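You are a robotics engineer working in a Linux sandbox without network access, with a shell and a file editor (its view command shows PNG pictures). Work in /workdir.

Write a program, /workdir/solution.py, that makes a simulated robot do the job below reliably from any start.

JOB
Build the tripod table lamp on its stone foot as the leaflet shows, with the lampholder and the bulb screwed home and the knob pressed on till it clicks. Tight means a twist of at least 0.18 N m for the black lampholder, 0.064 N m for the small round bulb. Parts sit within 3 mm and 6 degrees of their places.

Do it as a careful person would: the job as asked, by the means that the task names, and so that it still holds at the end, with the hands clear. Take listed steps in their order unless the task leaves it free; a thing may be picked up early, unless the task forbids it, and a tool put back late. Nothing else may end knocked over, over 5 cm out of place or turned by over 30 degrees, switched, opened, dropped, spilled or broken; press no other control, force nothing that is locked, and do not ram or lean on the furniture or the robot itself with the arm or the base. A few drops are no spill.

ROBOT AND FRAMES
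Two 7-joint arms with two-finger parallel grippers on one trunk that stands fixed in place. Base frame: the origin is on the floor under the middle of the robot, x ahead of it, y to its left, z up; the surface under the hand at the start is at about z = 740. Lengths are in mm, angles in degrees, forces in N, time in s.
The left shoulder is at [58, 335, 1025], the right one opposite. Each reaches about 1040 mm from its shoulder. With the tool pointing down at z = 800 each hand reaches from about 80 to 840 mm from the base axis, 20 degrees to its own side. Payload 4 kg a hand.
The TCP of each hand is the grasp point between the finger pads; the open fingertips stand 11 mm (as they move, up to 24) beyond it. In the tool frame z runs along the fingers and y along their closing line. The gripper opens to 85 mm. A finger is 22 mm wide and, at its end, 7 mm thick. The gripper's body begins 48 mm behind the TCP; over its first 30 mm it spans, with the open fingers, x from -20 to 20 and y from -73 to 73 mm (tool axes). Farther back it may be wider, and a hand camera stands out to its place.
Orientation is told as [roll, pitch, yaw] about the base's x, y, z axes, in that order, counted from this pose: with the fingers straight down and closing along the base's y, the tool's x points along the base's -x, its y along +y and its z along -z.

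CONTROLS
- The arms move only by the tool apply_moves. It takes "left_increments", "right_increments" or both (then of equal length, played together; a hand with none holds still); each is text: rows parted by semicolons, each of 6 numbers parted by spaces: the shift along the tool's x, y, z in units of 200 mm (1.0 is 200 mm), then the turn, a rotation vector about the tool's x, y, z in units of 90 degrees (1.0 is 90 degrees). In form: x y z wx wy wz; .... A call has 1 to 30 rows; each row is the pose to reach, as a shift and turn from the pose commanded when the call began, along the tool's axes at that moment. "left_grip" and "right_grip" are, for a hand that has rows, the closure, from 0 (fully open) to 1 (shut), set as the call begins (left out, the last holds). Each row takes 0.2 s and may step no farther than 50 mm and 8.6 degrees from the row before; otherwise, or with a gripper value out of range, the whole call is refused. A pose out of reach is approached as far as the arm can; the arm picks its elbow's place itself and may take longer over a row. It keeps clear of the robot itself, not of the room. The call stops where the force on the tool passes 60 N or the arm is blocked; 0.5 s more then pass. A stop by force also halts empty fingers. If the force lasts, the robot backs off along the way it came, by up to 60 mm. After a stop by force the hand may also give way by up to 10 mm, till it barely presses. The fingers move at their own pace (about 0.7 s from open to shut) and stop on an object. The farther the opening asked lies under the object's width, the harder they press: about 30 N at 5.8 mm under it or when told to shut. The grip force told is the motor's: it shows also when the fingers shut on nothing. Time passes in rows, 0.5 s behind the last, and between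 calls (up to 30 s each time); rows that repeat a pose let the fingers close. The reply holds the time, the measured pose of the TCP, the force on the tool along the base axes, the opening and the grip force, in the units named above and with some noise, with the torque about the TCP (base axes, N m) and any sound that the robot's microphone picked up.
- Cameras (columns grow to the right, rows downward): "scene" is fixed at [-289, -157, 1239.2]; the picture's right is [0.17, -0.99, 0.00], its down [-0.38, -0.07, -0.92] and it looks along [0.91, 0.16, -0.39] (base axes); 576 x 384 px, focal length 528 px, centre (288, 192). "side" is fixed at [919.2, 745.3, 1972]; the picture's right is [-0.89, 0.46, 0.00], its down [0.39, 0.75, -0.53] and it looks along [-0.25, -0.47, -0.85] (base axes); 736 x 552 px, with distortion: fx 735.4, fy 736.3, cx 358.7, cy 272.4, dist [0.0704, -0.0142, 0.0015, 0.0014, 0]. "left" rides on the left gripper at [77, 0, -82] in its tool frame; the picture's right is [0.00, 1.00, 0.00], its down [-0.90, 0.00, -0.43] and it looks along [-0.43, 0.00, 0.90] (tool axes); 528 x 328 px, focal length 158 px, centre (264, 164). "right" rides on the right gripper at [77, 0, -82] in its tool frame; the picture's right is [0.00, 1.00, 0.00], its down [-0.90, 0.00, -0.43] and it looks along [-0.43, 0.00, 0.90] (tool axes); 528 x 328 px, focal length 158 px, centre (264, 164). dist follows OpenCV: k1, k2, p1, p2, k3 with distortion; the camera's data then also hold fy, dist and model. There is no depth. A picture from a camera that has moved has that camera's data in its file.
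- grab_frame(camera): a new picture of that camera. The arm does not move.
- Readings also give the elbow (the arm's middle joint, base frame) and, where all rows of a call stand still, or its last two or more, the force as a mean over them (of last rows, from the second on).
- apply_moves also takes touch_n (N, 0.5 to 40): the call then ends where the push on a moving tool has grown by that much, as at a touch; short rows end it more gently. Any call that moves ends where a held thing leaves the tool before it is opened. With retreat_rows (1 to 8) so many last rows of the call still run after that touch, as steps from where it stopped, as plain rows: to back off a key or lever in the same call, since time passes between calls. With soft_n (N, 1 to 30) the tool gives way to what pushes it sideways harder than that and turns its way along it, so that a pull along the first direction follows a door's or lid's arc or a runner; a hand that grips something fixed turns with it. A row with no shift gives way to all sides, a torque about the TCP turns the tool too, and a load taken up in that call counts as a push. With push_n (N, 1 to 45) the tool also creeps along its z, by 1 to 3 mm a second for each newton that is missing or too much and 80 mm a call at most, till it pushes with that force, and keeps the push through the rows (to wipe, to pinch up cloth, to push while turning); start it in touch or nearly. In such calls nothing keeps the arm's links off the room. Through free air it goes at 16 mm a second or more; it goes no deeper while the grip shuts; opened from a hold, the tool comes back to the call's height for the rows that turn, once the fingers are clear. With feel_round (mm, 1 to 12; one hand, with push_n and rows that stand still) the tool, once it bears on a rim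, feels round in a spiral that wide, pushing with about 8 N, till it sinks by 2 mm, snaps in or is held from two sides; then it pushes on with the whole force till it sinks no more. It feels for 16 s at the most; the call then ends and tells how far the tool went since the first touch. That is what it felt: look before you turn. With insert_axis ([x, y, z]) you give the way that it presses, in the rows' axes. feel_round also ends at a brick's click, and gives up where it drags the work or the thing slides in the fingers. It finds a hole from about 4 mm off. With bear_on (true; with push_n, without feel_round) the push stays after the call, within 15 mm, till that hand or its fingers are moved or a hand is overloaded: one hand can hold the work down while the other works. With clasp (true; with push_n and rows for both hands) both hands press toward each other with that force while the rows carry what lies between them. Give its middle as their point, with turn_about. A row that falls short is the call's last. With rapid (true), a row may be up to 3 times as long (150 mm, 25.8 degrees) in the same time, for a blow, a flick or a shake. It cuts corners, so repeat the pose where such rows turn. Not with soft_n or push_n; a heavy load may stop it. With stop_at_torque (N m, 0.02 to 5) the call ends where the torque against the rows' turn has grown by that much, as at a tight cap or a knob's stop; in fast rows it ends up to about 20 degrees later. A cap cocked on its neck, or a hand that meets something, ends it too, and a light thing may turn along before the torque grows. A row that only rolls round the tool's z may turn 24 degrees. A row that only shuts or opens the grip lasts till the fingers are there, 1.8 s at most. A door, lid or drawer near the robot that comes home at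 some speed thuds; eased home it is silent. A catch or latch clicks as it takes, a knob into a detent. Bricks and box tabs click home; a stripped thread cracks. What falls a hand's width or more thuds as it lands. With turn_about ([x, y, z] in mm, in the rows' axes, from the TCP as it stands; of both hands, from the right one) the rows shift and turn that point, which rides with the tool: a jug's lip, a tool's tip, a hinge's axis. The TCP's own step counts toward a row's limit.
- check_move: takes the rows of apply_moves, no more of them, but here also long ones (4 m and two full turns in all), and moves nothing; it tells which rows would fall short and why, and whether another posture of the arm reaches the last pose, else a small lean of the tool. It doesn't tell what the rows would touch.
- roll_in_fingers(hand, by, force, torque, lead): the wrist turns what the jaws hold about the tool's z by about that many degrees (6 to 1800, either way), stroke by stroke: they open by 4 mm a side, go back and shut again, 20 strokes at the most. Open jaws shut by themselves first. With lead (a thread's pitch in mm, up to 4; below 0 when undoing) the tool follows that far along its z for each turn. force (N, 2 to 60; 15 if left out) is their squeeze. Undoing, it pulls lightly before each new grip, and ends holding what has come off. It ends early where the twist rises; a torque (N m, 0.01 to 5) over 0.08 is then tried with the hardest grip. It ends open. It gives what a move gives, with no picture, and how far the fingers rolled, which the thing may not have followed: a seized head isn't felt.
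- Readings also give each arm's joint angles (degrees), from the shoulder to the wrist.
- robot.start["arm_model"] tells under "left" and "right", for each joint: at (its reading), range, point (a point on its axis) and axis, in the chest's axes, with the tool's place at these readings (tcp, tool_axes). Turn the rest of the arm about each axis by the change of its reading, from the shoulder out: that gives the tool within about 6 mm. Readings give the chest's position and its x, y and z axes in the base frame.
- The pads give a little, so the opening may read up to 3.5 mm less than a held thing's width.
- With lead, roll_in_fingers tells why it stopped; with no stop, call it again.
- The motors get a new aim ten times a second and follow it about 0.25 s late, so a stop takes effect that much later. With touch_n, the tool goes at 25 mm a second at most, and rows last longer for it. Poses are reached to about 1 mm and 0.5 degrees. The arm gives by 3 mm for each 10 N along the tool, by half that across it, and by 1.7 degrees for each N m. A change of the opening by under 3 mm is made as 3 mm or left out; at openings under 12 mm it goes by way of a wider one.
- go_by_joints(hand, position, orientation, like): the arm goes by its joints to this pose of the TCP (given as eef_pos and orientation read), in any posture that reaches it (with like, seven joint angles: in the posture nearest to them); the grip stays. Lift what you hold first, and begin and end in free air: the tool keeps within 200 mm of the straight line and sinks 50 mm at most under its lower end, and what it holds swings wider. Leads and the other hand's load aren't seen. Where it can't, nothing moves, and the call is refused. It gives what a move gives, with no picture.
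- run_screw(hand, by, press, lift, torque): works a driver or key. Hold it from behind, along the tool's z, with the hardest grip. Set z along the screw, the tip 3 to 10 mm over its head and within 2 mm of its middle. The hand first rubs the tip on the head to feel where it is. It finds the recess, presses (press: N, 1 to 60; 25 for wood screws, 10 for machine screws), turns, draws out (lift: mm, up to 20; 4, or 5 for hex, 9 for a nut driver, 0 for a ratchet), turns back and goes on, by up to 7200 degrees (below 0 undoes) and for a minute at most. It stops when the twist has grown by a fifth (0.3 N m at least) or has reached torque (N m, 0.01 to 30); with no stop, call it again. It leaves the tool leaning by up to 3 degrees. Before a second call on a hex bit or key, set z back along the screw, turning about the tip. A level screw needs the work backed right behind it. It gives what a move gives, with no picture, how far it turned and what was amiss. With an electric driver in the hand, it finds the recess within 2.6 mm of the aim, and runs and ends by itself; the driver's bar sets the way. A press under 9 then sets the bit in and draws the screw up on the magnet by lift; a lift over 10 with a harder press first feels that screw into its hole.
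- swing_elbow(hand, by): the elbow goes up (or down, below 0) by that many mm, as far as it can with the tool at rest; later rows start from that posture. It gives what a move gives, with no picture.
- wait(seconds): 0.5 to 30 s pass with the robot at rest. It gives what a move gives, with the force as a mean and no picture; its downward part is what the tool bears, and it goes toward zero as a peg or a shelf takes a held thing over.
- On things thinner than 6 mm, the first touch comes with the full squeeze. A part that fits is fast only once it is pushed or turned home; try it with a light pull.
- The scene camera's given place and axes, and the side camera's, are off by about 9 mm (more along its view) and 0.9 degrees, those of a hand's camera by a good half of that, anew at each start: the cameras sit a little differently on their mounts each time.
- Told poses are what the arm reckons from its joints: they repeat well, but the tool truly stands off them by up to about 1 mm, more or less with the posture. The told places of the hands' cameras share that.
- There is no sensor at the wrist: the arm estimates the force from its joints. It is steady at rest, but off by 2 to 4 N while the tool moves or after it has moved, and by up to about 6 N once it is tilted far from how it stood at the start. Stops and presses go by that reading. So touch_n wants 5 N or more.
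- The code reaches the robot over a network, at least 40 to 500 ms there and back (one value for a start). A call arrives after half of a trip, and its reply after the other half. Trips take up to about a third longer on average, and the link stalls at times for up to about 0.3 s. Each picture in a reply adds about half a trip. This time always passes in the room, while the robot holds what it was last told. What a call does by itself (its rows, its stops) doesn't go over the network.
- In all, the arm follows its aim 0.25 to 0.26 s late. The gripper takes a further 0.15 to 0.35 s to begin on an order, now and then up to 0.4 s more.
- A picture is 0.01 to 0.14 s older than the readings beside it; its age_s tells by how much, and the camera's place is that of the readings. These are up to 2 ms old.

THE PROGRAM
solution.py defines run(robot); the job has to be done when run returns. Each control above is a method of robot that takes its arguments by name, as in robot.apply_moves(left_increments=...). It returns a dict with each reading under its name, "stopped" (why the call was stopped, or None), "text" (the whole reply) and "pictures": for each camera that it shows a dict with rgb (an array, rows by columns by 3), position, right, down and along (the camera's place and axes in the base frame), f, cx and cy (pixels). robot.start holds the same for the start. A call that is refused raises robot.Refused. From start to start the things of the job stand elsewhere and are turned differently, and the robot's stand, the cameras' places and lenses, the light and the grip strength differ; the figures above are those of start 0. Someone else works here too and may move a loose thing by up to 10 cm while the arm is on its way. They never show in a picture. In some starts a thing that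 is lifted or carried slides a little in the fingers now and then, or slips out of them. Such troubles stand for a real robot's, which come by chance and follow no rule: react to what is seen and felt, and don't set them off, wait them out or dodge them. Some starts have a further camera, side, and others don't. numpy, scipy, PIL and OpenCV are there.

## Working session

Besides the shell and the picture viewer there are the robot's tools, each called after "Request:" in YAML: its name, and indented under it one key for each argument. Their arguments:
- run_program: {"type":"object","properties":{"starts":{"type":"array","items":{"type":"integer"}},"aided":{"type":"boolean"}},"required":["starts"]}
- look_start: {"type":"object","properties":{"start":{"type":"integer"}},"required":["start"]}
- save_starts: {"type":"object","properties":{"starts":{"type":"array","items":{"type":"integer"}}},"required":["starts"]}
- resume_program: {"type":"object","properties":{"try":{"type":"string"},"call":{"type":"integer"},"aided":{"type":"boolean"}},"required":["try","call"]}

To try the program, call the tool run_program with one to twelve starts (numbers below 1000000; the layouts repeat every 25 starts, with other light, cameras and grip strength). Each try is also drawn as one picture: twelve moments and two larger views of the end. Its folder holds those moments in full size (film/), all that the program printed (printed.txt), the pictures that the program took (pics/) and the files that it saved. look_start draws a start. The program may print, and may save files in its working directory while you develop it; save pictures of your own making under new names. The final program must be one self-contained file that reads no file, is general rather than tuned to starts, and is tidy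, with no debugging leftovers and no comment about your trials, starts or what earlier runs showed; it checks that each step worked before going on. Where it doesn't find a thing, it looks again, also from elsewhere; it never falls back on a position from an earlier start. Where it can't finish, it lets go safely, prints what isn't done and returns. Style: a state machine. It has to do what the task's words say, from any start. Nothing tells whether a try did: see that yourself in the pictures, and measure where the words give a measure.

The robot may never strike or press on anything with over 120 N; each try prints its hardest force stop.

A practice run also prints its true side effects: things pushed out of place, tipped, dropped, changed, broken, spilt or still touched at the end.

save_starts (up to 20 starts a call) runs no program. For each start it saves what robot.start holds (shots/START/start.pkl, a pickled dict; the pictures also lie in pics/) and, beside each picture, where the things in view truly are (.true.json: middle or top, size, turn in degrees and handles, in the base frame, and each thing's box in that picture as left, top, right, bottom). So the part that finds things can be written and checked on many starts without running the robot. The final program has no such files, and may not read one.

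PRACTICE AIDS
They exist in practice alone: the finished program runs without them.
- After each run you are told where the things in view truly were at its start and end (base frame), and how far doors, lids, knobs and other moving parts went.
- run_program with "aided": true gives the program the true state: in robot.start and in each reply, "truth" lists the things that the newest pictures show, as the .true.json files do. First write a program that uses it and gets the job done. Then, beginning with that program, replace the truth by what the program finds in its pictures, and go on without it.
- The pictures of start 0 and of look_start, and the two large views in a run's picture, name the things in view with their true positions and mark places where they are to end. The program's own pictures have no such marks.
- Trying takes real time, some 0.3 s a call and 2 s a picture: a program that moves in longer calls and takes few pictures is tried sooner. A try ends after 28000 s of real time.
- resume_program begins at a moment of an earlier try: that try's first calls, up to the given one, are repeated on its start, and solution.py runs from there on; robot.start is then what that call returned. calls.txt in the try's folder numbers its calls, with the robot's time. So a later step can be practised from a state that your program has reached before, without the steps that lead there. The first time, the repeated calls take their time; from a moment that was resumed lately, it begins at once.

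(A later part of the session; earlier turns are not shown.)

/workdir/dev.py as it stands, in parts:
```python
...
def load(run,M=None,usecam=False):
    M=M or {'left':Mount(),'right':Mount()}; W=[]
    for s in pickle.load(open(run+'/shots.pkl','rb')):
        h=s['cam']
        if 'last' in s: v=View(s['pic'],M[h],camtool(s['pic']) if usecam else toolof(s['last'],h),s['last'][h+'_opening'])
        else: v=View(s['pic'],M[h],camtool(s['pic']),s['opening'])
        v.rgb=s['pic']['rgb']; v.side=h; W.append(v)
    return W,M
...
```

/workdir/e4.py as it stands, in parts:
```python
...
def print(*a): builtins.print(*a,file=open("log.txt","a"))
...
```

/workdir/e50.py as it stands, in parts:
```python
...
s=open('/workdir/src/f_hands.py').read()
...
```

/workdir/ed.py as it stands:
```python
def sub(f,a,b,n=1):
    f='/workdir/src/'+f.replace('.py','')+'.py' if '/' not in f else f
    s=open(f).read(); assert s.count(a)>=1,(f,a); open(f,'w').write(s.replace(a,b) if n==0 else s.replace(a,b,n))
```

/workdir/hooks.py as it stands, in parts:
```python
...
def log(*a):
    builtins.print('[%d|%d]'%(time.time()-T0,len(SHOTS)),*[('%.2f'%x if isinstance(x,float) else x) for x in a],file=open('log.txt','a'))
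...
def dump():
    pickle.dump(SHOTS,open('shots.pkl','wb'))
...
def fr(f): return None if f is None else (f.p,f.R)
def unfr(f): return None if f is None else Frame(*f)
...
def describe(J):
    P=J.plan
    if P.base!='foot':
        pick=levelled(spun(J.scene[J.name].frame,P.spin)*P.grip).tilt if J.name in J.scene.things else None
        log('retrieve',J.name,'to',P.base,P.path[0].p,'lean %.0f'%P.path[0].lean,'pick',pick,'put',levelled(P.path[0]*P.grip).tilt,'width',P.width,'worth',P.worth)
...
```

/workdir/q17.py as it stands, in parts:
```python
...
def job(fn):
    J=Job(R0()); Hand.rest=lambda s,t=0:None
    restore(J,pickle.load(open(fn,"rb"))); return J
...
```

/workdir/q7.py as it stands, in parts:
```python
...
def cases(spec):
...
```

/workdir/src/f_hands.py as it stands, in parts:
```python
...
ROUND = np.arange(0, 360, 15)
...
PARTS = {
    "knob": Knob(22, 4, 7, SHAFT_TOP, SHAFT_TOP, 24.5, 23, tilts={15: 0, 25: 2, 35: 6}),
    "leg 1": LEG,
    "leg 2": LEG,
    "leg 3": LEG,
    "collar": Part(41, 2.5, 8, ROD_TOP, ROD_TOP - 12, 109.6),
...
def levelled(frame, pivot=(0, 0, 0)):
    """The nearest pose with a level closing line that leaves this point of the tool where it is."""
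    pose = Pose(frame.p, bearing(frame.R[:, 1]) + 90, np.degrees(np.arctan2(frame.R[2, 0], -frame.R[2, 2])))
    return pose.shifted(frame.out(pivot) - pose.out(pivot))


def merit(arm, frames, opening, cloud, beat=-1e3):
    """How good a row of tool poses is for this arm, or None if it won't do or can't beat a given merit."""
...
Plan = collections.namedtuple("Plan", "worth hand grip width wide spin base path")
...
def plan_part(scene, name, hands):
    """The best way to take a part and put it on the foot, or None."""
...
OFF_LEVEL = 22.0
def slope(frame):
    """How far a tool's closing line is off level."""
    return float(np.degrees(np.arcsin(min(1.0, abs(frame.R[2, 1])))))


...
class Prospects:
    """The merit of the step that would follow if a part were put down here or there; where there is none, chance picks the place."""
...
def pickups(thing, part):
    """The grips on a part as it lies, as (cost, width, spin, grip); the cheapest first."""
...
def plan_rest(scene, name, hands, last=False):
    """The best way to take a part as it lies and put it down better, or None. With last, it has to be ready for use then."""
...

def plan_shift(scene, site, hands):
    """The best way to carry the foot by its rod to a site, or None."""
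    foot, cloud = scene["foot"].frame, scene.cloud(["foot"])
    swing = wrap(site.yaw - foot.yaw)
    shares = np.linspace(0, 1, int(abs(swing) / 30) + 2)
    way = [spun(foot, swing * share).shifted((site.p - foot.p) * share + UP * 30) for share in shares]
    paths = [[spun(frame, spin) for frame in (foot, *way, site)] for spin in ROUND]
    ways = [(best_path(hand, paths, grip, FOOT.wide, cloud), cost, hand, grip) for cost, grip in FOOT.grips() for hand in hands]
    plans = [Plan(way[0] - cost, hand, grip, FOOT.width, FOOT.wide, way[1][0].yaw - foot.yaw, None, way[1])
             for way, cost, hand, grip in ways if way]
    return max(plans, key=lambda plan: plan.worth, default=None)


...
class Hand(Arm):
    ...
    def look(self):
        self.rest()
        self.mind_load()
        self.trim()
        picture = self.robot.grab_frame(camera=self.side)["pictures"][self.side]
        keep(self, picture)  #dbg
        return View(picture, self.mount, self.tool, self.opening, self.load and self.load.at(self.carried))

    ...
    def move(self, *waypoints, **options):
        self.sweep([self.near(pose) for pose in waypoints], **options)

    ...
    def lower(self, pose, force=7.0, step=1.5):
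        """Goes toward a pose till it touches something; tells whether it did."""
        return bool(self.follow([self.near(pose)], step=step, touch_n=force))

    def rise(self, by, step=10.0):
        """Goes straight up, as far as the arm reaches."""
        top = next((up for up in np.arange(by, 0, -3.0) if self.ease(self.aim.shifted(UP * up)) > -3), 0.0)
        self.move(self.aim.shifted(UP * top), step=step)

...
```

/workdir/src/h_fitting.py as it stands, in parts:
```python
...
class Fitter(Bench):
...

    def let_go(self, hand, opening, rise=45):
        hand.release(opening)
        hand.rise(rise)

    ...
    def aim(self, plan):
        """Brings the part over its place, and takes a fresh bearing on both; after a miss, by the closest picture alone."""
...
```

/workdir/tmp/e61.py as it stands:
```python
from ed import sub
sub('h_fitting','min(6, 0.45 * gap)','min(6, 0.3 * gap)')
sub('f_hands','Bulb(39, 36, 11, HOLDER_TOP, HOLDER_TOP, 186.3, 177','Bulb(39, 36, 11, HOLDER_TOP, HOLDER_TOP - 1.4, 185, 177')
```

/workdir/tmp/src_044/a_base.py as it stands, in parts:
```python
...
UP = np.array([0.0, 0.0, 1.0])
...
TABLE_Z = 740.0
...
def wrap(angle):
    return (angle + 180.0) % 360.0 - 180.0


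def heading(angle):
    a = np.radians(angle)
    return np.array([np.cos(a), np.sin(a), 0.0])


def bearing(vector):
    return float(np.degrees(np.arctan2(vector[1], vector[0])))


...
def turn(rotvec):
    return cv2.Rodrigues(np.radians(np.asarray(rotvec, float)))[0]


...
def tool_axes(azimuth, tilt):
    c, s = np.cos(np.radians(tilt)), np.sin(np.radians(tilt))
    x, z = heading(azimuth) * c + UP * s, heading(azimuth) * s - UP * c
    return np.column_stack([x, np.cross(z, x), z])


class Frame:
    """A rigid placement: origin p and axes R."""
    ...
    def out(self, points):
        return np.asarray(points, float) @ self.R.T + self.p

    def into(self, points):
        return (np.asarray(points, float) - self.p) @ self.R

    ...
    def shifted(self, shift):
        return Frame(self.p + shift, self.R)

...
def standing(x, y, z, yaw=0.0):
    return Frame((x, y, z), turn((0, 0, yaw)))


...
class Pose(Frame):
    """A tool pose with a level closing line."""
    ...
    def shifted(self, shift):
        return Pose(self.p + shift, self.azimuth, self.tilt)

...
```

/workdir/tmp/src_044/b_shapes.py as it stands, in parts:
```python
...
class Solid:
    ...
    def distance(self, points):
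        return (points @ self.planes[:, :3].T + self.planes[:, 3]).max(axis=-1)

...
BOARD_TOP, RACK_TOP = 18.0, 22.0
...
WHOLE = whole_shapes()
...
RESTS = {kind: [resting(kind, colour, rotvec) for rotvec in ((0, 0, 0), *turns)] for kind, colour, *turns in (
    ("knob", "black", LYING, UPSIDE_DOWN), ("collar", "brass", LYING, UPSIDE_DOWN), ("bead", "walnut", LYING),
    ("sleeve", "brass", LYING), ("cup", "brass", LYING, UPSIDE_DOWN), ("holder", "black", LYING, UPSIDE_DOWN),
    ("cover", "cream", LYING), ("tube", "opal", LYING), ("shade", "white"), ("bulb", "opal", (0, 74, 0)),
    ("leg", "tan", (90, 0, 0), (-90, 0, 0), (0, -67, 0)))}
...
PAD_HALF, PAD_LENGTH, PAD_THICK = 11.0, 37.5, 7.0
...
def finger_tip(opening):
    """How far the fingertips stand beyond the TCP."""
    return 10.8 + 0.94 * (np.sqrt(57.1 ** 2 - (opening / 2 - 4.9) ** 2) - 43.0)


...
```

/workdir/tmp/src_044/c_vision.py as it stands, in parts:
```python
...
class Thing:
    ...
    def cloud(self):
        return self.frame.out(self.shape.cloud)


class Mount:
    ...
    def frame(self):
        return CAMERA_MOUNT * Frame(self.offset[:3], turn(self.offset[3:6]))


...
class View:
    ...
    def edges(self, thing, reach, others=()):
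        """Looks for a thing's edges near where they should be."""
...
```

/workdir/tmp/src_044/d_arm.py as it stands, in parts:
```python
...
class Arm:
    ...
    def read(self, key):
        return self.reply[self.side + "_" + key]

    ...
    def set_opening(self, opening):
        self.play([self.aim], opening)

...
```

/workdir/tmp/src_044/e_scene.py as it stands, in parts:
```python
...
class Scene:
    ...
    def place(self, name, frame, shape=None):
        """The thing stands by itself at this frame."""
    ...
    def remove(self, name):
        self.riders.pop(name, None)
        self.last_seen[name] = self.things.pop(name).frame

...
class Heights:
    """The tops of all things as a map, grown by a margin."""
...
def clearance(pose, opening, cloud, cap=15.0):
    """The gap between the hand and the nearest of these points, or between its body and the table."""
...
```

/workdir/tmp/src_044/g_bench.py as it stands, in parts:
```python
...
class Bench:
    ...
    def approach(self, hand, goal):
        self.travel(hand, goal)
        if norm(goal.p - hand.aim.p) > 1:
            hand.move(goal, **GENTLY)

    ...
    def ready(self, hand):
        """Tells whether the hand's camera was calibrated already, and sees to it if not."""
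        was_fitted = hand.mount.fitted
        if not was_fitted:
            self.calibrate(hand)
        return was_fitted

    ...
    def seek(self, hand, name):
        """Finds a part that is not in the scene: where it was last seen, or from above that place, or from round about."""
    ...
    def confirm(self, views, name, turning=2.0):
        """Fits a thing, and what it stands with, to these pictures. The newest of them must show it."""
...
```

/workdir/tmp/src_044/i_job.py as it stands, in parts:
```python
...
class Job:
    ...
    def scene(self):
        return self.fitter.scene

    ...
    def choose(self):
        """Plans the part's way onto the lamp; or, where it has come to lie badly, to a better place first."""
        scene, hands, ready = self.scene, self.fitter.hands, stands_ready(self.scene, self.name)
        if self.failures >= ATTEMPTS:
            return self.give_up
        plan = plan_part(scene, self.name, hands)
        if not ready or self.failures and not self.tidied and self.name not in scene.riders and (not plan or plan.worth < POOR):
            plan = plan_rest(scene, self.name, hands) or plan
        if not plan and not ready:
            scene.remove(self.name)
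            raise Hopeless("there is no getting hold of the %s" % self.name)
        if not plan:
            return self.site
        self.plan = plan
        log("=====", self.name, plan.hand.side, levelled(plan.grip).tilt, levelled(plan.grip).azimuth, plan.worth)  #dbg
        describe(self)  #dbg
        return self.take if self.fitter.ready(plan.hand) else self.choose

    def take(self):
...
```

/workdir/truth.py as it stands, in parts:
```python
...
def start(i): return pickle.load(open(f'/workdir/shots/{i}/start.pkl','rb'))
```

```bash
cd /workdir; cat q22.py; sed -n 350,370p src/b_shapes.py
```

```text
exec(open('q17.py').read().split("if __name__")[0])
for seed in eval(sys.argv[2]):
  J=job(sys.argv[1]); sc=J.scene; sc.place(J.name,sc[J.name].frame.shifted((seed*0.3,0,0))); print('--')
  for k in range(8):
    J.plan=plan_rest(sc,J.name,J.fitter.hands)
    if not J.plan: print('none'); break
    describe(J)
    if J.plan.base: break
    sc.place(J.name,J.plan.path[0])
        core = next(points for _, points, weight in whole.patches if weight > 0)
    around = grid(np.arange(-90, 91, 3), np.arange(-90, 91, 3), [shape.height / 2])
    around = around[np.abs(cKDTree(cloud[:, :2]).query(around[:, :2])[0] - 9) < 1.5]
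    around, outline = around[::len(around) // 17], shape.outline(UP * 900)[0]
    shape.patch(colour, core).patch("edge", outline[::len(outline) // 24 + 1])
    return shape.patch(colour, around, -0.6).patch("edge", around, -0.3), frame


SHAPES = make_shapes()
WHOLE = whole_shapes()
ENDS = end_shapes()
LYING, UPSIDE_DOWN = (0, 90, 0), (180, 0, 0)
# Each part upright, and then in the ways that it can lie on a level top.
RESTS = {kind: [resting(kind, colour, rotvec) for rotvec in ((0, 0, 0), *turns)] for kind, colour, *turns in (
    ("knob", "black", LYING, UPSIDE_DOWN), ("collar", "brass", LYING, UPSIDE_DOWN), ("bead", "walnut", LYING),
    ("sleeve", "brass", LYING), ("cup", "brass", LYING, UPSIDE_DOWN), ("holder", "black", LYING, UPSIDE_DOWN),
    ("cover", "cream", LYING), ("tube", "opal", LYING), ("shade", "white"), ("bulb", "opal", (0, 74, 0)),
    ("leg", "tan", (90, 0, 0), (-90, 0, 0), (0, -67, 0)))}
EITHER_WAY_UP = ("bead", "sleeve", "cover", "tube")
```

```bash
cd /workdir; head -20 q17.py; cat > r3.py <<'E'
exec(open('q17.py').read().split("if __name__")[0])
rng=np.random.default_rng(int(sys.argv[1])); N=int(sys.argv[2])
cks=[f for f in sorted(glob.glob('runs/04[016]_*/ck_*_choose_*.pkl')) if 'leg' not in f and 'shade' not in f]
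import collections
res=collections.Counter(); bad=[]
def dropped(f):
    J=job(f); sc=J.scene; name=J.name
    if name not in sc.things: return None
    home=sc[name].frame.p; sc.remove(name); cloud=sc.cloud(); tree=cKDTree(cloud); H=Heights(sc.cloud([n for n in sc.things if n!='board']),margin=0)
    for _ in range(200):
        p=home+np.r_[rng.normal(0,35,2),0]; b=sc['board'].frame.into(p)
        p[2]=TABLE_Z+(BOARD_TOP if abs(b[0])<88 and abs(b[1])<60 else 0)
        rests=RESTS[name]; _,inner=rests[rng.choice(len(rests),p=np.array([1,4,1][:len(rests)])/sum([1,4,1][:len(rests)]))]
        fr_=standing(*p,rng.uniform(0,360))*inner; pts=fr_.out(WHOLE[name].cloud)
        if all(s.distance(t.frame.into(pts+UP*1)).min()>0.3 for t in sc.standing() for s in t.shape.solids) and sc.ground.distance(p+UP*200)<10:
            sc.place(name,fr_,WHOLE[name]); return J
if __name__=='__main__':
  for i in range(N):
    f=cks[rng.integers(len(cks))]; J=dropped(f)
    if not J: continue
    sc,name=J.scene,J.name; t=time.time()
    plan=plan_part(sc,name,J.fitter.hands) or plan_rest(sc,name,J.fitter.hands)
    near=sorted((cKDTree(x.cloud[x.cloud[:,2]>sc[name].cloud[:,2].min()+3]).query(sc[name].cloud)[0].min(),n) for n,x in sc.things.items() if n!=name and (x.cloud[:,2]>sc[name].cloud[:,2].min()+3).any())
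    res[name,bool(plan)]+=1
    if not plan:
        bad.append((f,fr(sc[name].frame))); print('NONE',f[5:],'lean %.0f z %.0f'%(sc[name].frame.lean,sc[name].cloud[:,2].min()),['%s %.0f'%(n,d) for d,n in near[:3]],'%.0fs'%(time.time()-t),flush=True)
  print(sorted(res.items())); pickle.dump(bad,open('tmp/bad%s.pkl'%sys.argv[1],'wb'))
E
(timeout 560 python3 r3.py 1 70 > tmp/r3_1.txt 2>&1 &); timeout 560 python3 r3.py 2 70 > tmp/r3_2.txt 2>&1; sleep 5; cat tmp/r3_?.txt
```

```text
exec(open('dev.py').read())
exec(open('hooks.py').read().split("def run(robot)")[0].replace("file=open('log.txt','a')","file=sys.stdout"))
class R0:
    Refused=Exception
    def __init__(s): s.start=pickle.load(open('shots/0/start.pkl','rb')); s.n=0
def job(fn):
    J=Job(R0()); Hand.rest=lambda s,t=0:None
    restore(J,pickle.load(open(fn,"rb"))); return J
if __name__=='__main__':
  for fn in sys.argv[2:]:
    J=job(fn); STEEPEST=eval(sys.argv[1]); t=time.time()
    J.plan=plan_rest(J.scene,J.name,J.fitter.hands); print(fn,time.time()-t)
    if J.plan: print(J.plan.hand.side); describe(J)
NONE 041_start254/ck_350_choose_bead.pkl lean 90 z 758 ['cover 3', 'holder 20', 'sleeve 38'] 1s
NONE 040_start227/ck_393_choose_sleeve.pkl lean 90 z 758 ['bulb 11', 'holder 27', 'cover 80'] 1s
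NONE 040_start238/ck_433_choose_sleeve.pkl lean 0 z 740 ['board 3', 'holder 84', 'cover 96'] 5s
NONE 040_start227/ck_358_choose_bead.pkl lean 90 z 758 ['sleeve 1', 'cover 42', 'holder 44'] 1s
NONE 041_start260/ck_275_choose_bead.pkl lean 90 z 758 ['cover 3', 'tube 33', 'holder 57'] 1s
```

```bash
cd /workdir; pgrep -fa r3.py; cat tmp/r3_?.txt; ls tmp/bad*
```

```text
NONE 041_start254/ck_350_choose_bead.pkl lean 90 z 758 ['cover 3', 'holder 20', 'sleeve 38'] 1s
NONE 040_start227/ck_393_choose_sleeve.pkl lean 90 z 758 ['bulb 11', 'holder 27', 'cover 80'] 1s
NONE 040_start238/ck_433_choose_sleeve.pkl lean 0 z 740 ['board 3', 'holder 84', 'cover 96'] 5s
NONE 040_start227/ck_358_choose_bead.pkl lean 90 z 758 ['sleeve 1', 'cover 42', 'holder 44'] 1s
NONE 041_start260/ck_275_choose_bead.pkl lean 90 z 758 ['cover 3', 'tube 33', 'holder 57'] 1sls: cannot access 'tmp/bad*': No such file or directory
```

```bash
cd /workdir; cat > tmp/e62.py <<'E'
from ed import sub
sub('f_hands','''    """The grips on a part as it lies, as (cost, width, spin, grip); the cheapest first."""''','''    """The grips on a part as it lies, as (cost, width, spin, grip), the cheapest first; in a tight place, with the pads' edges."""''')
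sub('f_hands','''        for angle, side in itertools.product(range(5, 360, 10), (0, 180)) if slope(frame * line) < OFF_LEVEL else ():
            deep = line * Frame(R=turn((0, angle, 0))) * standing(0, 0, 9 - finger_tip(width), side)
''','''        for angle, side, edge in itertools.product(range(5, 360, 10), (0, 180), edges) if slope(frame * line) < OFF_LEVEL else ():
            deep = line * Frame(R=turn((0, angle, 0))) * standing(edge, 0, 9 - finger_tip(width), side)
''')
sub('f_hands','def pickups(thing, part):','def pickups(thing, part, edges):')
sub('f_hands','def plan_rest(scene, name, hands, last=False):','def plan_rest(scene, name, hands, last=False, edges=(0,)):')
sub('f_hands','pickups(thing, PARTS[name]), None','pickups(thing, PARTS[name], edges), None')
E
PYTHONPATH=. python3 tmp/e62.py; cat > r4.py <<'E'
exec(open('r3.py').read().split("if __name__=='__main__':\n  for i in range(N)")[0])
Prospects.worth=lambda s,b,f:0.0
n=0; t0=time.time(); cases=[]
while n<N and time.time()-t0<400:
    f=cks[rng.integers(len(cks))]; J=dropped(f)
    if not J: continue
    sc,name=J.scene,J.name; t=time.time(); lo=sc[name].cloud[:,2].min()+3
    near=sorted((cKDTree(x.cloud[x.cloud[:,2]>lo]).query(sc[name].cloud)[0].min(),k) for k,x in sc.things.items() if k!=name and (x.cloud[:,2]>lo).any())
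    if near[0][0]>12: continue
    n+=1
    a=plan_part(sc,name,J.fitter.hands) or plan_rest(sc,name,J.fitter.hands); res['all']+=1
    if a: continue
    res['none']+=1
    b=plan_rest(sc,name,J.fitter.hands,edges=(7,-7)); res['still']+=not b
    cases.append((f,fr(sc[name].frame),bool(b)))
    print('edge' if b else 'NONE',f[5:],'lean %.0f z %.0f'%(sc[name].frame.lean,sc[name].cloud[:,2].min()),['%s %.0f'%(k,d) for d,k in near[:3]],'%.0fs'%(time.time()-t),flush=True)
print(res); pickle.dump(cases,open('tmp/bad%s.pkl'%sys.argv[1],'wb'))
E
(timeout 520 python3 r4.py 1 150 > tmp/r3_1.txt 2>&1 &); timeout 520 python3 r4.py 2 150 > tmp/r3_2.txt 2>&1; sleep 20; cat tmp/r3_?.txt
```

```text
edge 041_start254/ck_350_choose_bead.pkl lean 90 z 758 ['cover 3', 'holder 20', 'sleeve 38'] 2s
edge 040_start227/ck_393_choose_sleeve.pkl lean 90 z 758 ['bulb 11', 'holder 27', 'cover 80'] 2s
edge 041_start274/ck_768_choose_holder.pkl lean 90 z 758 ['bulb 5', 'cover 49', 'foot 86'] 2s
edge 040_start231/ck_309_choose_sleeve.pkl lean 90 z 758 ['holder 3', 'cover 23', 'bulb 54'] 2s
edge 040_start236/ck_386_choose_holder.pkl lean 90 z 758 ['bulb 2', 'cover 65', 'shade 184'] 2s
edge 041_start251/ck_533_choose_holder.pkl lean 90 z 758 ['bulb 7', 'cover 47', 'shade 107'] 2s
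edge 040_start231/ck_309_choose_sleeve.pkl lean 0 z 740 ['board 3', 'cover 81', 'holder 105'] 7s
NONE 040_start233/ck_109_choose_knob.pkl lean 90 z 758 ['bulb 11', 'holder 12', 'sleeve 38'] 2s
NONE 040_start245/ck_296_choose_sleeve.pkl lean 90 z 758 ['bulb 4', 'holder 14', 'cover 70'] 2s
NONE 041_start274/ck_650_choose_sleeve.pkl lean 90 z 758 ['holder 7', 'bulb 19', 'cover 58'] 2s
edge 041_start250/ck_109_choose_knob.pkl lean 90 z 758 ['bulb 4', 'holder 27', 'sleeve 42'] 2s
NONE 041_start251/ck_365_choose_collar.pkl lean 90 z 740 ['tube 5', 'rack 88', 'cup 209'] 1s
NONE 040_start227/ck_393_choose_sleeve.pkl lean 0 z 758 ['bulb 1', 'holder 22', 'cover 78'] 13s
NONE 041_start253/ck_334_choose_sleeve.pkl lean 90 z 740 ['board 3', 'holder 84', 'cover 93'] 2s
edge 046_start287/ck_075_choose_knob.pkl lean 90 z 758 ['holder 10', 'sleeve 20', 'bulb 25'] 2s
NONE 041_start264/ck_308_choose_collar.pkl lean 90 z 740 ['foot 7', 'rack 20', 'leg 3 37'] 2s
edge 041_start254/ck_462_choose_holder.pkl lean 90 z 740 ['board 4', 'cover 47', 'bulb 55'] 2s
NONE 040_start245/ck_450_choose_bulb.pkl lean 74 z 740 ['board 0', 'shade 135', 'foot 198'] 1s
edge 040_start245/ck_369_choose_holder.pkl lean 90 z 758 ['bulb 5', 'cover 58', 'foot 155'] 2s
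edge 040_start231/ck_309_choose_sleeve.pkl lean 0 z 758 ['bulb 2', 'holder 52', 'cover 107'] 9s
edge 041_start271/ck_087_choose_knob.pkl lean 90 z 758 ['sleeve 4', 'holder 32', 'bulb 39'] 2s
edge 041_start253/ck_047_choose_knob.pkl lean 180 z 758 ['bulb 2', 'holder 37', 'sleeve 51'] 9s
edge 041_start253/ck_204_choose_collar.pkl lean 90 z 740 ['board 5', 'bead 23', 'cover 39'] 2s
NONE 041_start267/ck_306_choose_bead.pkl lean 90 z 740 ['board 4', 'cover 36', 'tube 64'] 3s
edge 041_start271/ck_087_choose_knob.pkl lean 90 z 758 ['bulb 8', 'holder 21', 'sleeve 36'] 2s
NONE 046_start287/ck_075_choose_knob.pkl lean 90 z 758 ['bulb 1', 'holder 27', 'sleeve 46'] 2s
edge 040_start247/ck_109_choose_knob.pkl lean 90 z 758 ['bulb 3', 'holder 24', 'sleeve 44'] 2s
edge 040_start227/ck_047_choose_knob.pkl lean 90 z 758 ['bulb 5', 'holder 30', 'sleeve 46'] 2s
edge 041_start259/ck_550_choose_sleeve.pkl lean 90 z 758 ['bulb 9', 'holder 43', 'cover 97'] 2s
edge 041_start259/ck_509_choose_bead.pkl lean 90 z 740 ['board 2', 'cover 46', 'sleeve 86'] 2s
edge 040_start245/ck_259_choose_bead.pkl lean 90 z 758 ['cover 1', 'holder 64', 'foot 74'] 3s
NONE 040_start243/ck_150_choose_knob.pkl lean 90 z 758 ['bulb 4', 'holder 60', 'sleeve 82'] 2s
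NONE 046_start287/ck_352_choose_bead.pkl lean 90 z 758 ['cover 1', 'holder 14', 'shade 53'] 2s
edge 040_start238/ck_433_choose_sleeve.pkl lean 0 z 740 ['board 3', 'holder 84', 'cover 96'] 9s
edge 040_start227/ck_358_choose_bead.pkl lean 90 z 758 ['sleeve 1', 'cover 42', 'holder 44'] 2s
NONE 041_start260/ck_275_choose_bead.pkl lean 90 z 758 ['cover 3', 'tube 33', 'holder 57'] 2s
edge 040_start236/ck_047_choose_knob.pkl lean 90 z 740 ['board 4', 'holder 23', 'cover 41'] 2s
NONE 041_start254/ck_125_choose_knob.pkl lean 90 z 758 ['holder 5', 'bulb 24', 'cover 53'] 2s
edge 041_start267/ck_345_choose_sleeve.pkl lean 90 z 758 ['holder 2', 'cover 17', 'bulb 57'] 3s
NONE 041_start274/ck_615_choose_bead.pkl lean 90 z 740 ['board 3', 'sleeve 27', 'holder 84'] 2s
edge 041_start254/ck_462_choose_holder.pkl lean 90 z 740 ['board 5', 'cover 38', 'bulb 58'] 2s
NONE 041_start260/ck_520_choose_cover.pkl lean 90 z 740 ['board 2', 'tube 22', 'rack 124'] 3s
NONE 040_start227/ck_393_choose_sleeve.pkl lean 90 z 758 ['holder 1', 'bulb 18', 'cover 57'] 2s
edge 041_start274/ck_650_choose_sleeve.pkl lean 90 z 758 ['bulb 12', 'holder 54', 'cover 106'] 2s
edge 040_start241/ck_323_choose_sleeve.pkl lean 90 z 758 ['holder 6', 'bulb 30', 'cover 53'] 2s
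edge 041_start264/ck_096_choose_knob.pkl lean 90 z 758 ['bulb 7', 'holder 27', 'sleeve 37'] 2s
edge 040_start233/ck_109_choose_knob.pkl lean 90 z 758 ['holder 8', 'sleeve 21', 'bulb 25'] 2s
NONE 046_start286/ck_047_choose_knob.pkl lean 90 z 758 ['bulb 8', 'holder 14', 'sleeve 40'] 2s
edge 041_start264/ck_347_choose_bead.pkl lean 90 z 758 ['cover 2', 'holder 58', 'sleeve 63'] 2s
edge 040_start241/ck_396_choose_holder.pkl lean 90 z 758 ['bulb 11', 'cover 42', 'shade 55'] 2s
edge 041_start271/ck_312_choose_bead.pkl lean 90 z 740 ['board 4', 'cover 54', 'sleeve 87'] 1s
edge 040_start231/ck_467_choose_bulb.pkl lean 74 z 740 ['board 7', 'shade 62', 'foot 185'] 2s
edge 041_start250/ck_109_choose_knob.pkl lean 90 z 758 ['sleeve 1', 'holder 19', 'bead 37'] 2s
NONE 041_start251/ck_329_choose_collar.pkl lean 90 z 740 ['tube 11', 'rack 93', 'cup 212'] 1s
NONE 041_start253/ck_492_choose_bulb.pkl lean 74 z 740 ['board 2', 'shade 51', 'foot 185'] 1s
edge 040_start236/ck_467_choose_bulb.pkl lean 74 z 740 ['board 2', 'shade 108', 'foot 201'] 1s
edge 041_start264/ck_404_choose_sleeve.pkl lean 90 z 758 ['holder 3', 'bulb 30', 'cover 50'] 2s
edge 040_start231/ck_239_choose_collar.pkl lean 90 z 740 ['rack 2', 'board 59', 'cover 78'] 2s
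edge 040_start231/ck_274_choose_bead.pkl lean 90 z 740 ['board 3', 'cover 52', 'rack 73'] 2s
edge 040_start230/ck_109_choose_knob.pkl lean 90 z 758 ['holder 7', 'sleeve 20', 'cover 32'] 3s
edge 041_start264/ck_096_choose_knob.pkl lean 90 z 758 ['bulb 9', 'holder 51', 'sleeve 53'] 2s
edge 041_start271/ck_051_choose_knob.pkl lean 180 z 758 ['bulb 11', 'holder 17', 'sleeve 36'] 8s
edge 040_start241/ck_396_choose_holder.pkl lean 90 z 758 ['bulb 9', 'cover 40', 'shade 62'] 2s
edge 041_start254/ck_125_choose_knob.pkl lean 90 z 740 ['board 7', 'sleeve 65', 'bulb 90'] 2s
NONE 040_start243/ck_1018_choose_bulb.pkl lean 74 z 740 ['rack 9', 'foot 10', 'leg 2 26'] 2s
NONE 040_start233/ck_495_choose_cover.pkl lean 90 z 740 ['board 7', 'foot 10', 'leg 1 27'] 4s
Counter({'all': 150, 'none': 33, 'still': 10})
```

```bash
cd /workdir; cat build.py; for f in x9 x10 x11 x12; do echo "== $f"; cat $f.py; done; sed -n 15,177p src/d_arm.py
```

```text
import glob,sys,re,base64,pickle
final='final' in sys.argv
extra=[a for a in sys.argv[1:] if a.endswith('.py')]
src=''.join(open(f).read() for f in sorted(glob.glob('/workdir/src/*.py')))
if final:
    src=''.join(l for l in src.splitlines(True) if not l.rstrip().endswith('#dbg'))
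else:
    src+='\n'+open('/workdir/hooks.py').read()
    ck=[a for a in sys.argv[1:] if a.endswith('.pkl')]
    src+='\nCK=%s\n'%('pickle.loads(%r)'%open(ck[0],'rb').read() if ck else None)
    if ck: print('resume at call',pickle.load(open(ck[0],'rb'))['n'])
    for e in extra: src+='\n'+open(e).read()
compile(src,'s','exec')
open('/workdir/solution.py','w').write(src)
print(len(src.splitlines()),'lines')
== x9
NAMES={'knob':'knob','collar':'collar','bead':'bead','sleeve':'neck sleeve','cup':'cup','holder':'lampholder','cover':'cover','bulb':'bulb','tube':'tube','shade':'lampshade','leg':'lamp leg'}
class Tr2(Traced):
    def __getattr__(s,name):
        f=Traced.__getattr__(s,name)
        def call(**k):
            r=f(**k)
            if name=='grab_frame':
                T=r.get('truth'); T=T.get('things',T) if isinstance(T,dict) else T; s.truth=T
            return r
        return call
def true_of(R,name,taken):
    c=[t for t in R.truth or [] if NAMES[name.split()[0]] in t['name'] and all(norm(np.array(t['centre'])-p)>4 for p in taken)]
    return c[0] if c else None
def run(robot):
    R=Tr2(robot); J=Job(R); B=J.fitter; rng=np.random.default_rng(start_no()); out=[]
    try:
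        TAG[0]='survey'; B.survey(); checkpoint(J,J.choose)
        for name in ['knob','leg 1','collar','bead','sleeve','cup','holder','cover','bulb','leg 3','tube','leg 2','shade']:
          try:
            TAG[0]='take '+name
            part=PARTS[name]; cloud=B.scene.cloud([name]); th=B.scene[name]
            plan=plan_part(B.scene,name,B.hands)
            if not plan:
                lifts=[[spun(th.frame,s).shifted(UP*z) for z in (0,35)] for s in part.spins]
                ways=[(best_path(h,lifts,g,part.wide,cloud),c,h,g) for c,g in part.grips() for h in B.hands]
                ways=[Plan(w[0]-c,h,g,w[1][0].yaw-th.frame.yaw,None) for w,c,h,g in ways if w]
                if not ways: log('no plan',name); continue
                plan=max(ways,key=lambda p:p.worth)
            h=plan.hand; B.ready(h)
            legs=[np.array(t['centre']) for t in R.truth if 'lamp leg' in t['name'] and norm(np.array(t['centre'])[:2]-th.frame.out((-20,0,57))[:2])>15] if part is LEG else []
            legs+=[o['p'] for o in out if o['name'].startswith('leg') and o['p'] is not None and part is LEG]+[B.scene[n].frame.out((-20.5,0,57)) for n in RACK_SLOTS if n!=name and n in B.scene.things and part is LEG]
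            B.take(name,part,plan); B.scene.remove(name); h.rise(30,step=6); g=h.aim; TAG[0]='drop '+name
            f=B.scene['foot'].frame.p; q=g.p+(f-g.p)*rng.uniform(0.2,0.6)+np.r_[rng.uniform(-70,70,2),0]
            goal=h.aloft(h.within_reach(h.unwound(Pose(np.r_[q[:2],g.p[2]],g.azimuth,g.tilt)),5)); B.travel(h,goal)
            h.load=None; way=unit((f-g.p)*(1,1,0))*rng.uniform(0,25)
            h.play([h.within_reach(h.aim.shifted(way*k)) for k in (1,2,3)],min(85,part.width+8)); h.rest(3.0); c=h.tool.p.copy(); h.set_opening(85)
            n0=len(SHOTS); t=None
            for tw in (-75,0,75): B.look_at(h,c,tw,380); t=true_of(R,name,legs) or t
            n1=len(SHOTS)
            if t and t['centre'][2]>700:
                p=np.array(t['centre']); TAG[0]='near '+name
                for tw in (-75,0,75): B.look_at(h,p,tw,215+t['centre'][2]-740); t=true_of(R,name,legs) or t
            log('dropped',name,'at',c,'->',t and {k:v for k,v in t.items() if k not in('name','box')},'dist %.0f'%norm((np.array(t['centre'])-c)[:2]) if t else '')
            out.append(dict(name=name,at=c,p=t and np.array(t['centre']),true=t,far=(n0,n1),near=(n1,len(SHOTS)),things={k:fr(x.frame) for k,x in B.scene.things.items()},riders={k:(b,fr(x)) for k,(b,x) in B.scene.riders.items()}))
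          except Trouble as e:
            log('TROUBLE',name,e); h.load=None; h.set_opening(85); h.reset_aim(); h.straighten()
            if isinstance(e,Moved):
                try: B.search(h,e.name)
                except Trouble: pass
    except Exception: log(traceback.format_exc())
    pickle.dump(out,open('drops.pkl','wb')); dump()
== x10
ORDER=list(PARTS); NO=start_no(); RNG=np.random.default_rng(NO)
DROP={n for i,n in enumerate(ORDER) if (i-NO)%3==0}; DOUBT={n for i,n in enumerate(ORDER) if (i-NO)%3==1}
if CK: DROP=DOUBT=set()
_aim=Fitter.aim
def aim(s,name,plan):
    if plan.base=='foot' and name in DROP:
        DROP.discard(name); h=plan.hand; g=h.aim; f=s.scene['foot'].frame.p
        q=g.p+(f-g.p)*RNG.uniform(0.0,0.8)+np.r_[RNG.uniform(-50,50,2),0]
        s.travel(h,h.aloft(h.within_reach(h.unwound(Pose(np.r_[q[:2],g.p[2]],g.azimuth,g.tilt)),5)))
        way=unit((f-g.p)*(1,1,0))*RNG.uniform(0,20)
        h.play([h.within_reach(h.aim.shifted(way*k)) for k in (1,2,3)],min(85,plan.width+8)); h.play([h.aim],0); log('DROP',name,h.tool.p); h.mind_load()
    _aim(s,name,plan)
Fitter.aim=aim
_sip=Fitter.seen_in_place
def sip(s,name,hand):
    ok=_sip(s,name,hand)
    if name in DOUBT: DOUBT.discard(name); log('DOUBT',name); return False
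    return ok
Fitter.seen_in_place=sip
== x11
NO=start_no(); RNG=np.random.default_rng(NO)
LIST=['knob','collar','cup','holder'] if NO%2==0 else ['leg 1','bulb','leg 2','leg 3']
if CK: LIST=CK['plain']['to_do']
STAGE=dict.fromkeys(LIST,0)
if CK: STAGE[LIST[0]]=2
_rwr=right_way_round
def right_way_round(views,thing,others,expected):
    f=_rwr(views,thing,others,expected)
    return max([thing.frame,thing.frame*thing.shape.flip],key=lambda f:f.R[:,2]@expected.R[:,2]) if thing.kind in('knob','collar','cup','holder') else f
def site(J):
    J.to_do=[n for n in LIST if STAGE[n]<3]; J.sited=True; return J.choose
Job.site=site
_choose=Job.choose
def choose(J):
    n=J.name; sc=J.scene; B=J.fitter
    if J.failures>=ATTEMPTS: STAGE[n]=2
    if stands_ready(sc,n) or J.failures>=ATTEMPTS:
        if STAGE[n]==2:
            log('DONE',n,J.failures); STAGE[n]=3; J.to_do.pop(0); J.failures=0
            return J.choose if J.to_do else J.finish
        if PARTS[n].stands:
            STAGE[n]+=1; log('FLIP BELIEF',n); sc.place(n,sc[n].frame*WHOLE[n].flip,WHOLE[n]); J.failures=0
        else:
            part=PARTS[n]; cloud=sc.cloud([n]); th=sc[n]
            lifts=[[spun(th.frame,s).shifted(UP*z) for z in (0,35)] for s in part.spins]
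            ways=[(best_path(h,lifts,g,part.wide,cloud),c,h,g) for c,g in part.grips() for h in B.hands]
            J.plan=P=max([Plan(w[0]-c,h,g,part.width,part.wide,w[1][0].yaw-th.frame.yaw,'foot',[]) for w,c,h,g in ways if w],key=lambda p:p.worth)
            if not B.ready(P.hand): return J.choose
            h=P.hand; B.take(n,P); sc.remove(n); h.rise(30,step=6); STAGE[n]=2; g=h.aim
            q=free_spots(sc,n,h)[RNG.integers(3)]
            B.travel(h,h.aloft(h.within_reach(h.unwound(Pose(np.r_[q[:2],g.p[2]],g.azimuth,g.tilt)),5)))
            h.play([h.aim],min(85,P.width+8)); h.play([h.aim],0); log('DROP',n,h.tool.p); h.mind_load()
    return _choose(J)
choose.__name__='choose'; Job.choose=choose
== x12
_ts=Job.take_stock; CNT=[0]
def take_stock(s):
    nxt=_ts(s); CNT[0]+=1
    return None if CNT[0]>=3 else nxt
Job.take_stock=take_stock
class Arm:
    """One arm: keeps its commanded pose and turns tool poses into rows."""

    def __init__(self, robot, side):
        self.robot, self.side, self.reply = robot, side, robot.start
        model = robot.start["arm_model"][side]
        chest = Frame(robot.start["chest position"], np.array(robot.start["chest axes"]).T)
        self.shoulder = chest.out(model["point"][1])
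        self.outward = np.sign(self.shoulder[1])
        self.roll_sign = -np.sign(np.dot(model["axis"][6], model["tool_axes"][2]))
        self.aim = self.measured()
        self.clicked = False

    def read(self, key):
        return self.reply[self.side + "_" + key]

    @property
    def tool(self):
        R = Rotation.from_euler("xyz", self.read("orientation"), degrees=True).as_matrix()
        return Frame(self.read("eef_pos"), R @ np.diag([-1.0, 1.0, -1.0]))

    @property
    def opening(self):
        return float(self.read("opening"))

    @property
    def force(self):
        return np.array(self.read("wrist_force"), float)

    def measured(self):
        tool = self.tool
        rough = self.bearing_to(tool) + self.roll_sign * self.read("joint angles")[6]
        azimuth = rough + wrap(bearing(tool.R[:, 1]) + 90 - rough)
        pose = Pose(tool.p, azimuth, np.degrees(np.arctan2(tool.R[2, 0], -tool.R[2, 2])))
        pose.R = tool.R
        return pose

    def trim(self, point=(0, 0, 0)):
        """In free air: takes up what lies between the commanded pose and the measured one, at this point of the tool."""
        if norm(turn_of(self.tool.R @ self.aim.R.T)) > 0.7:
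            self.aim = self.measured()
        else:
            self.aim = copy.copy(self.aim)
            self.aim.p = self.aim.p + self.tool.out(point) - self.aim.out(point)

    def wrist(self, pose):
        return pose.p - pose.R[:, 2] * WRIST_BACK - self.shoulder

    def bearing_to(self, pose):
        return bearing(self.wrist(pose))

    def twist(self, pose):
        """How far the hand is rolled from the middle of its range at this pose."""
        return wrap(pose.azimuth - self.bearing_to(pose))

    def unwound(self, pose):
        """The same pose, its azimuth counted the way round that the wrist can roll."""
        return Pose(pose.p, self.bearing_to(pose) + self.twist(pose), pose.tilt)

    def ease(self, pose):
        """How far inside its reach and its joints' ranges the arm is at this pose, in about mm."""
        wrist = self.wrist(pose)
        span = norm(wrist)
        corner = np.arccos(np.clip((span ** 2 + FOREARM ** 2 - UPPER_ARM ** 2) / (2 * span * FOREARM), -1, 1))
        slope = np.arcsin(wrist[2] / span) - corner
        forearm = heading(bearing(wrist)) * np.cos(slope) + UP * np.sin(slope)
        x, y, z = pose.R.T
        hinge = np.cross(z, forearm)
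        bend = np.degrees(np.arccos(np.clip(forearm @ z, -1, 1)))
        bend_down = np.degrees(np.arctan2(hinge @ heading(bearing(wrist) - 90), forearm @ z))
        roll, way = np.degrees(np.arctan2(hinge @ x, hinge @ y)), bearing(wrist) * self.outward
        return min(WRIST_REACH[1] - span, span - WRIST_REACH[0], 3 * (114 - bend), 3 * (bend_down - 5),
                   2 * (158 - max(abs(roll), abs(self.twist(pose)))), norm(wrist[:2]) - 130,
                   3 * (115 - way), 3 * (68 + way), wrist[1] * self.outward + 620)

    def polar(self, pose):
        """A pose told by its wrist's bearing and distance, the TCP's height, the twist and the tilt."""
        way = self.bearing_to(pose)
        return np.array([way, norm(self.wrist(pose)[:2]), pose.p[2], pose.azimuth - way, pose.tilt])

    def from_polar(self, polar, least=0.0):
        """The pose told that way; rolled back, and drawn in or out, as far as it takes to be in reach."""
        way, distance, z, twist, tilt = polar
        azimuth = way + np.clip(twist, -150, 150)
        back = tool_axes(azimuth, tilt)[:, 2] * WRIST_BACK
        rise = z - back[2] - self.shoulder[2]
        limits = np.sqrt(np.maximum((np.array(WRIST_REACH) + (least + 1, -least - 1)) ** 2 - rise ** 2, 0))
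        for change in (*sorted(range(-240, 240, 8), key=abs), 0):
            pose = Pose(self.shoulder + heading(way) * (np.clip(distance, *limits) + change) + back, azimuth, tilt).at_height(z)
            if self.ease(pose) >= least:
                break
        return pose

    def within_reach(self, pose, least=0.0):
        return pose if self.ease(pose) >= least else self.from_polar(self.polar(pose), least)

    def poses_along(self, waypoints, step, turn_step):
        poses, last = [], self.aim
        for pose in waypoints:
            swing = np.hypot(pose.azimuth - last.azimuth, pose.tilt - last.tilt)
            count = int(max(1, np.ceil(norm(pose.p - last.p) / step), np.ceil(swing / turn_step)))
            poses += [last.toward(pose, (i + 1) / count) for i in range(count)]
            last = pose
        return poses

    def rows_to(self, poses):
        rows, last = [], np.zeros(3)
        for pose in poses:
            short = turn_of(self.aim.R.T @ pose.R)
            last = min((short, short - 360 * unit(short)), key=lambda way: norm(way - last))
            rows.append(np.r_[self.aim.into(pose.p) / 200, last / 90])
        return rows_text(rows)

    def play(self, poses, opening=None, **options):
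        """One call of apply_moves; returns why it stopped, or None."""
        options[self.side + "_increments"] = self.rows_to(poses)
        if opening is not None:
            options[self.side + "_grip"] = float(np.clip(1 - opening / FULL_OPENING, 0, 1))
        self.reply = self.robot.apply_moves(**options)
        stopped = self.reply["stopped"]
        if not stopped:
            self.aim = poses[-1]
        elif "row's line" in stopped:
            line = poses[-1].p - self.aim.p
            self.aim = self.aim.toward(poses[-1], (self.tool.p - self.aim.p) @ line / max(line @ line, 1e-6))
        else:
            self.aim = self.measured()
        self.clicked |= any(sound in self.reply["text"] for sound in ("snap", "click"))
        return stopped

    def follow(self, waypoints, step=45.0, turn_step=8.2, opening=None, **options):
        """Goes through the waypoints; returns why it stopped, or None."""
        poses = self.poses_along(waypoints, step, turn_step)
        for i in range(0, len(poses), 30):
            stopped = self.play(poses[i:i + 30], opening, **options)
            if stopped:
                return stopped
            if norm(self.aim.p - self.tool.p) > 8:
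                return "fell short"
        return None

    def set_opening(self, opening):
        self.play([self.aim], opening)

    def rest(self, seconds=0.5):
        self.reply = self.robot.wait(seconds=seconds)

    def go_by_joints(self, pose, like):
        """In free air: goes to a pose, in the posture nearest to these joint angles."""
        angles = Rotation.from_matrix(pose.R @ np.diag([-1.0, 1.0, -1.0])).as_euler("xyz", degrees=True)
        try:
            self.reply = self.robot.go_by_joints(hand=self.side, position=pose.p.tolist(), orientation=angles.tolist(),
                                                 like=list(like))
        except self.robot.Refused:
            log("go_by_joints refused")  #dbg
            return False
        self.aim = self.measured() if self.reply["stopped"] else self.unwound(pose)
        return not self.reply["stopped"]

    def reset_aim(self):
        """Makes the pose that is measured the one that is commanded."""
        self.aim = self.measured()
        self.go_by_joints(self.aim, self.read("joint angles"))
```

```bash
cd /workdir; cat > tmp/e63.py <<'E'
from ed import sub
sub('f_hands','''def plan_shift(scene, site, hands):''','''SHOVE = 30


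def shoves(thing, way):
    """Poses of the shut fingers just behind a part, to push it this way."""
    foot_of = thing.frame.out(thing.shape.middle) * (1, 1, 0) + UP * (thing.cloud[:, 2].min() + 2.5)
    for azimuth, tilt, aside in itertools.product(way + np.arange(0, 360, 90), (0, 20, -20, 40), (0, 6, -6)):
        tip = tool_axes(azimuth, tilt) @ (-np.sign(tilt) * PAD_HALF, 0, finger_tip(0))
        pose = Pose(foot_of + heading(way + 90) * aside - tip, azimuth, tilt)
        while min(clearance(pose.shifted(UP * z), 0, thing.cloud) for z in (0, 15, 30)) < 1.5:
            pose = pose.shifted(-heading(way) * 2.5)
        yield pose


def plan_shove(scene, name, hands):
    """The best way to push a part out of a place that is too tight to grip it in, or None. The path is the tool's."""
    thing, cloud, best = scene[name], scene.cloud([name]), None
    walls = cKDTree(cloud[cloud[:, 2] > thing.cloud[:, 2].min() + 3])
    for way in ROUND:
        gaps = [walls.query(thing.cloud + heading(way) * length)[0].min() for length in range(0, SHOVE + 1, 3)]
        beyond = scene.ground.distance(thing.frame.p + heading(way) * 2 * SHOVE + UP * 200)
        for pose in shoves(thing, way) if min(gaps) > min(gaps[0] - 1, 3) else ():
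            path = [pose.shifted(UP * 40), pose, pose.shifted(heading(way) * SHOVE)]
            for hand in hands:
                worth, gain = merit(hand, path, 0, cloud), min(gaps[-1], 25) - max(0.0, beyond)
                if worth is not None and (not best or worth + gain > best.worth):
                    best = Plan(worth + gain, hand, None, 0, 0, 0, None, path)
    return best


def plan_shift(scene, site, hands):''')
sub('h_fitting','''    def let_go(self, hand, opening, rise=45):''','''    def shove(self, name, plan):
        """Pushes a part along with the shut fingers."""
        hand, (above, start, end) = plan.hand, plan.path
        hand.set_opening(0)
        self.approach(hand, above)
        self.confirm([hand.look()], name)
        hand.move(start, step=2.5, touch_n=8)
        self.scene.remove(name)
        self.scene.last_seen[name] = self.scene.last_seen[name].shifted(end.p - start.p)
        hand.lower(end, force=8)
        hand.move(hand.aim.shifted((start.p - end.p) / 10), step=2)
        hand.rise(40)

    def let_go(self, hand, opening, rise=45):''')
sub('i_job','''            plan = plan_rest(scene, self.name, hands) or plan
''','''            plan = plan_rest(scene, self.name, hands) or plan or plan_rest(scene, self.name, hands, edges=(7, -7))
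            plan = plan or plan_shove(scene, self.name, hands)
''')
sub('i_job','''        log("=====", self.name, plan.hand.side, levelled(plan.grip).tilt, levelled(plan.grip).azimuth, plan.worth)  #dbg
        describe(self)  #dbg
        return self.take if self.fitter.ready(plan.hand) else self.choose
''','''        log("=====", self.name, plan.hand.side, levelled(plan.grip or plan.path[1]).tilt, levelled(plan.grip or plan.path[1]).azimuth, plan.worth)  #dbg
        describe(self) if plan.grip else log("shove", plan.path[1].p, plan.path[2].p - plan.path[1].p)  #dbg
        return self.choose if not self.fitter.ready(plan.hand) else self.take if plan.grip else self.shove

    def shove(self):
        self.fitter.shove(self.name, self.plan)
        self.failures += 1
        self.fitter.seek(self.plan.hand, self.name)
        return self.choose
''')
E
PYTHONPATH=. python3 tmp/e63.py; sed -n '/^class Frame/,$p' src/a_base.py | grep -n "def \|^class\|__slots__"; cat > r5.py <<'E'
sys_argv=__import__('sys').argv; sys_argv[1:]=['1','1']
exec(open('r3.py').read().split("if __name__=='__main__':\n  for i in range(N)")[0])
Prospects.worth=lambda s,b,f:0.0
cases=sum((pickle.load(open(f,'rb')) for f in glob.glob('tmp/bad?.pkl')),[])
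for f,frm,ok in cases:
    if ok: continue
    J=job(f); sc,name=J.scene,J.name; sc.remove(name); sc.place(name,unfr(frm),WHOLE[name]); t=time.time()
    p=plan_shove(sc,name,J.fitter.hands); dt=time.time()-t
    if not p: print('NONE',f,'%.0fs'%dt); continue
    d=p.path[2].p-p.path[1].p; sc.place(name,sc[name].frame.shifted(d*0.9))
    q=plan_part(sc,name,J.fitter.hands) or plan_rest(sc,name,J.fitter.hands) or plan_rest(sc,name,J.fitter.hands,edges=(7,-7))
    print(f[5:],'worth %.1f tilt %.0f rel %.0f'%(p.worth,p.path[1].tilt,wrap(p.path[1].azimuth-bearing(d))),'then',bool(q),'%.0fs'%dt,flush=True)
E
timeout 560 python3 r5.py
```

```text
1:class Frame:
4:    def __init__(self, p=(0, 0, 0), R=EYE):
7:    def out(self, points):
10:    def into(self, points):
13:    def __mul__(self, other):
16:    def inverse(self):
19:    def shifted(self, shift):
23:    def yaw(self):
27:    def lean(self):
31:def standing(x, y, z, yaw=0.0):
35:def spun(frame, angle):
39:class Pose(Frame):
42:    def __init__(self, p, azimuth, tilt):
46:    def shifted(self, shift):
49:    def at_height(self, z):
52:    def rolled(self, angle):
58:    def toward(self, other, share):
040_start233/ck_109_choose_knob.pkl worth 2.7 tilt 0 rel -90 then True 8s
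NONE runs/040_start245/ck_296_choose_sleeve.pkl 6s
041_start274/ck_650_choose_sleeve.pkl worth -2.3 tilt -20 rel 90 then False 7s
041_start251/ck_365_choose_collar.pkl worth -8.8 tilt 0 rel 90 then True 16s
NONE runs/040_start227/ck_393_choose_sleeve.pkl 12s
041_start253/ck_334_choose_sleeve.pkl worth -2.8 tilt -20 rel -90 then True 6s
041_start264/ck_308_choose_collar.pkl worth 9.8 tilt 0 rel -90 then True 12s
040_start245/ck_450_choose_bulb.pkl worth 9.6 tilt -20 rel 90 then True 46s
041_start267/ck_306_choose_bead.pkl worth 7.6 tilt 20 rel 90 then True 13s
NONE runs/046_start287/ck_075_choose_knob.pkl 15s
040_start243/ck_150_choose_knob.pkl worth 1.1 tilt 0 rel -90 then True 11s
046_start287/ck_352_choose_bead.pkl worth 11.4 tilt 0 rel 90 then True 19s
NONE runs/041_start254/ck_386_choose_sleeve.pkl 7s
041_start260/ck_275_choose_bead.pkl worth 14.9 tilt -20 rel 90 then True 12s
041_start254/ck_125_choose_knob.pkl worth -2.0 tilt 0 rel 90 then True 8s
041_start274/ck_615_choose_bead.pkl worth -6.1 tilt -20 rel 0 then True 11s
NONE runs/041_start260/ck_520_choose_cover.pkl 8s
NONE runs/040_start227/ck_393_choose_sleeve.pkl 15s
046_start286/ck_047_choose_knob.pkl worth 3.3 tilt 0 rel 90 then True 8s
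041_start251/ck_329_choose_collar.pkl worth 1.1 tilt 0 rel 90 then True 18s
041_start253/ck_492_choose_bulb.pkl worth 9.6 tilt 0 rel -90 then False 23s
040_start243/ck_1018_choose_bulb.pkl worth 6.6 tilt 0 rel -180 then True 7s
NONE runs/040_start233/ck_495_choose_cover.pkl 9s
```

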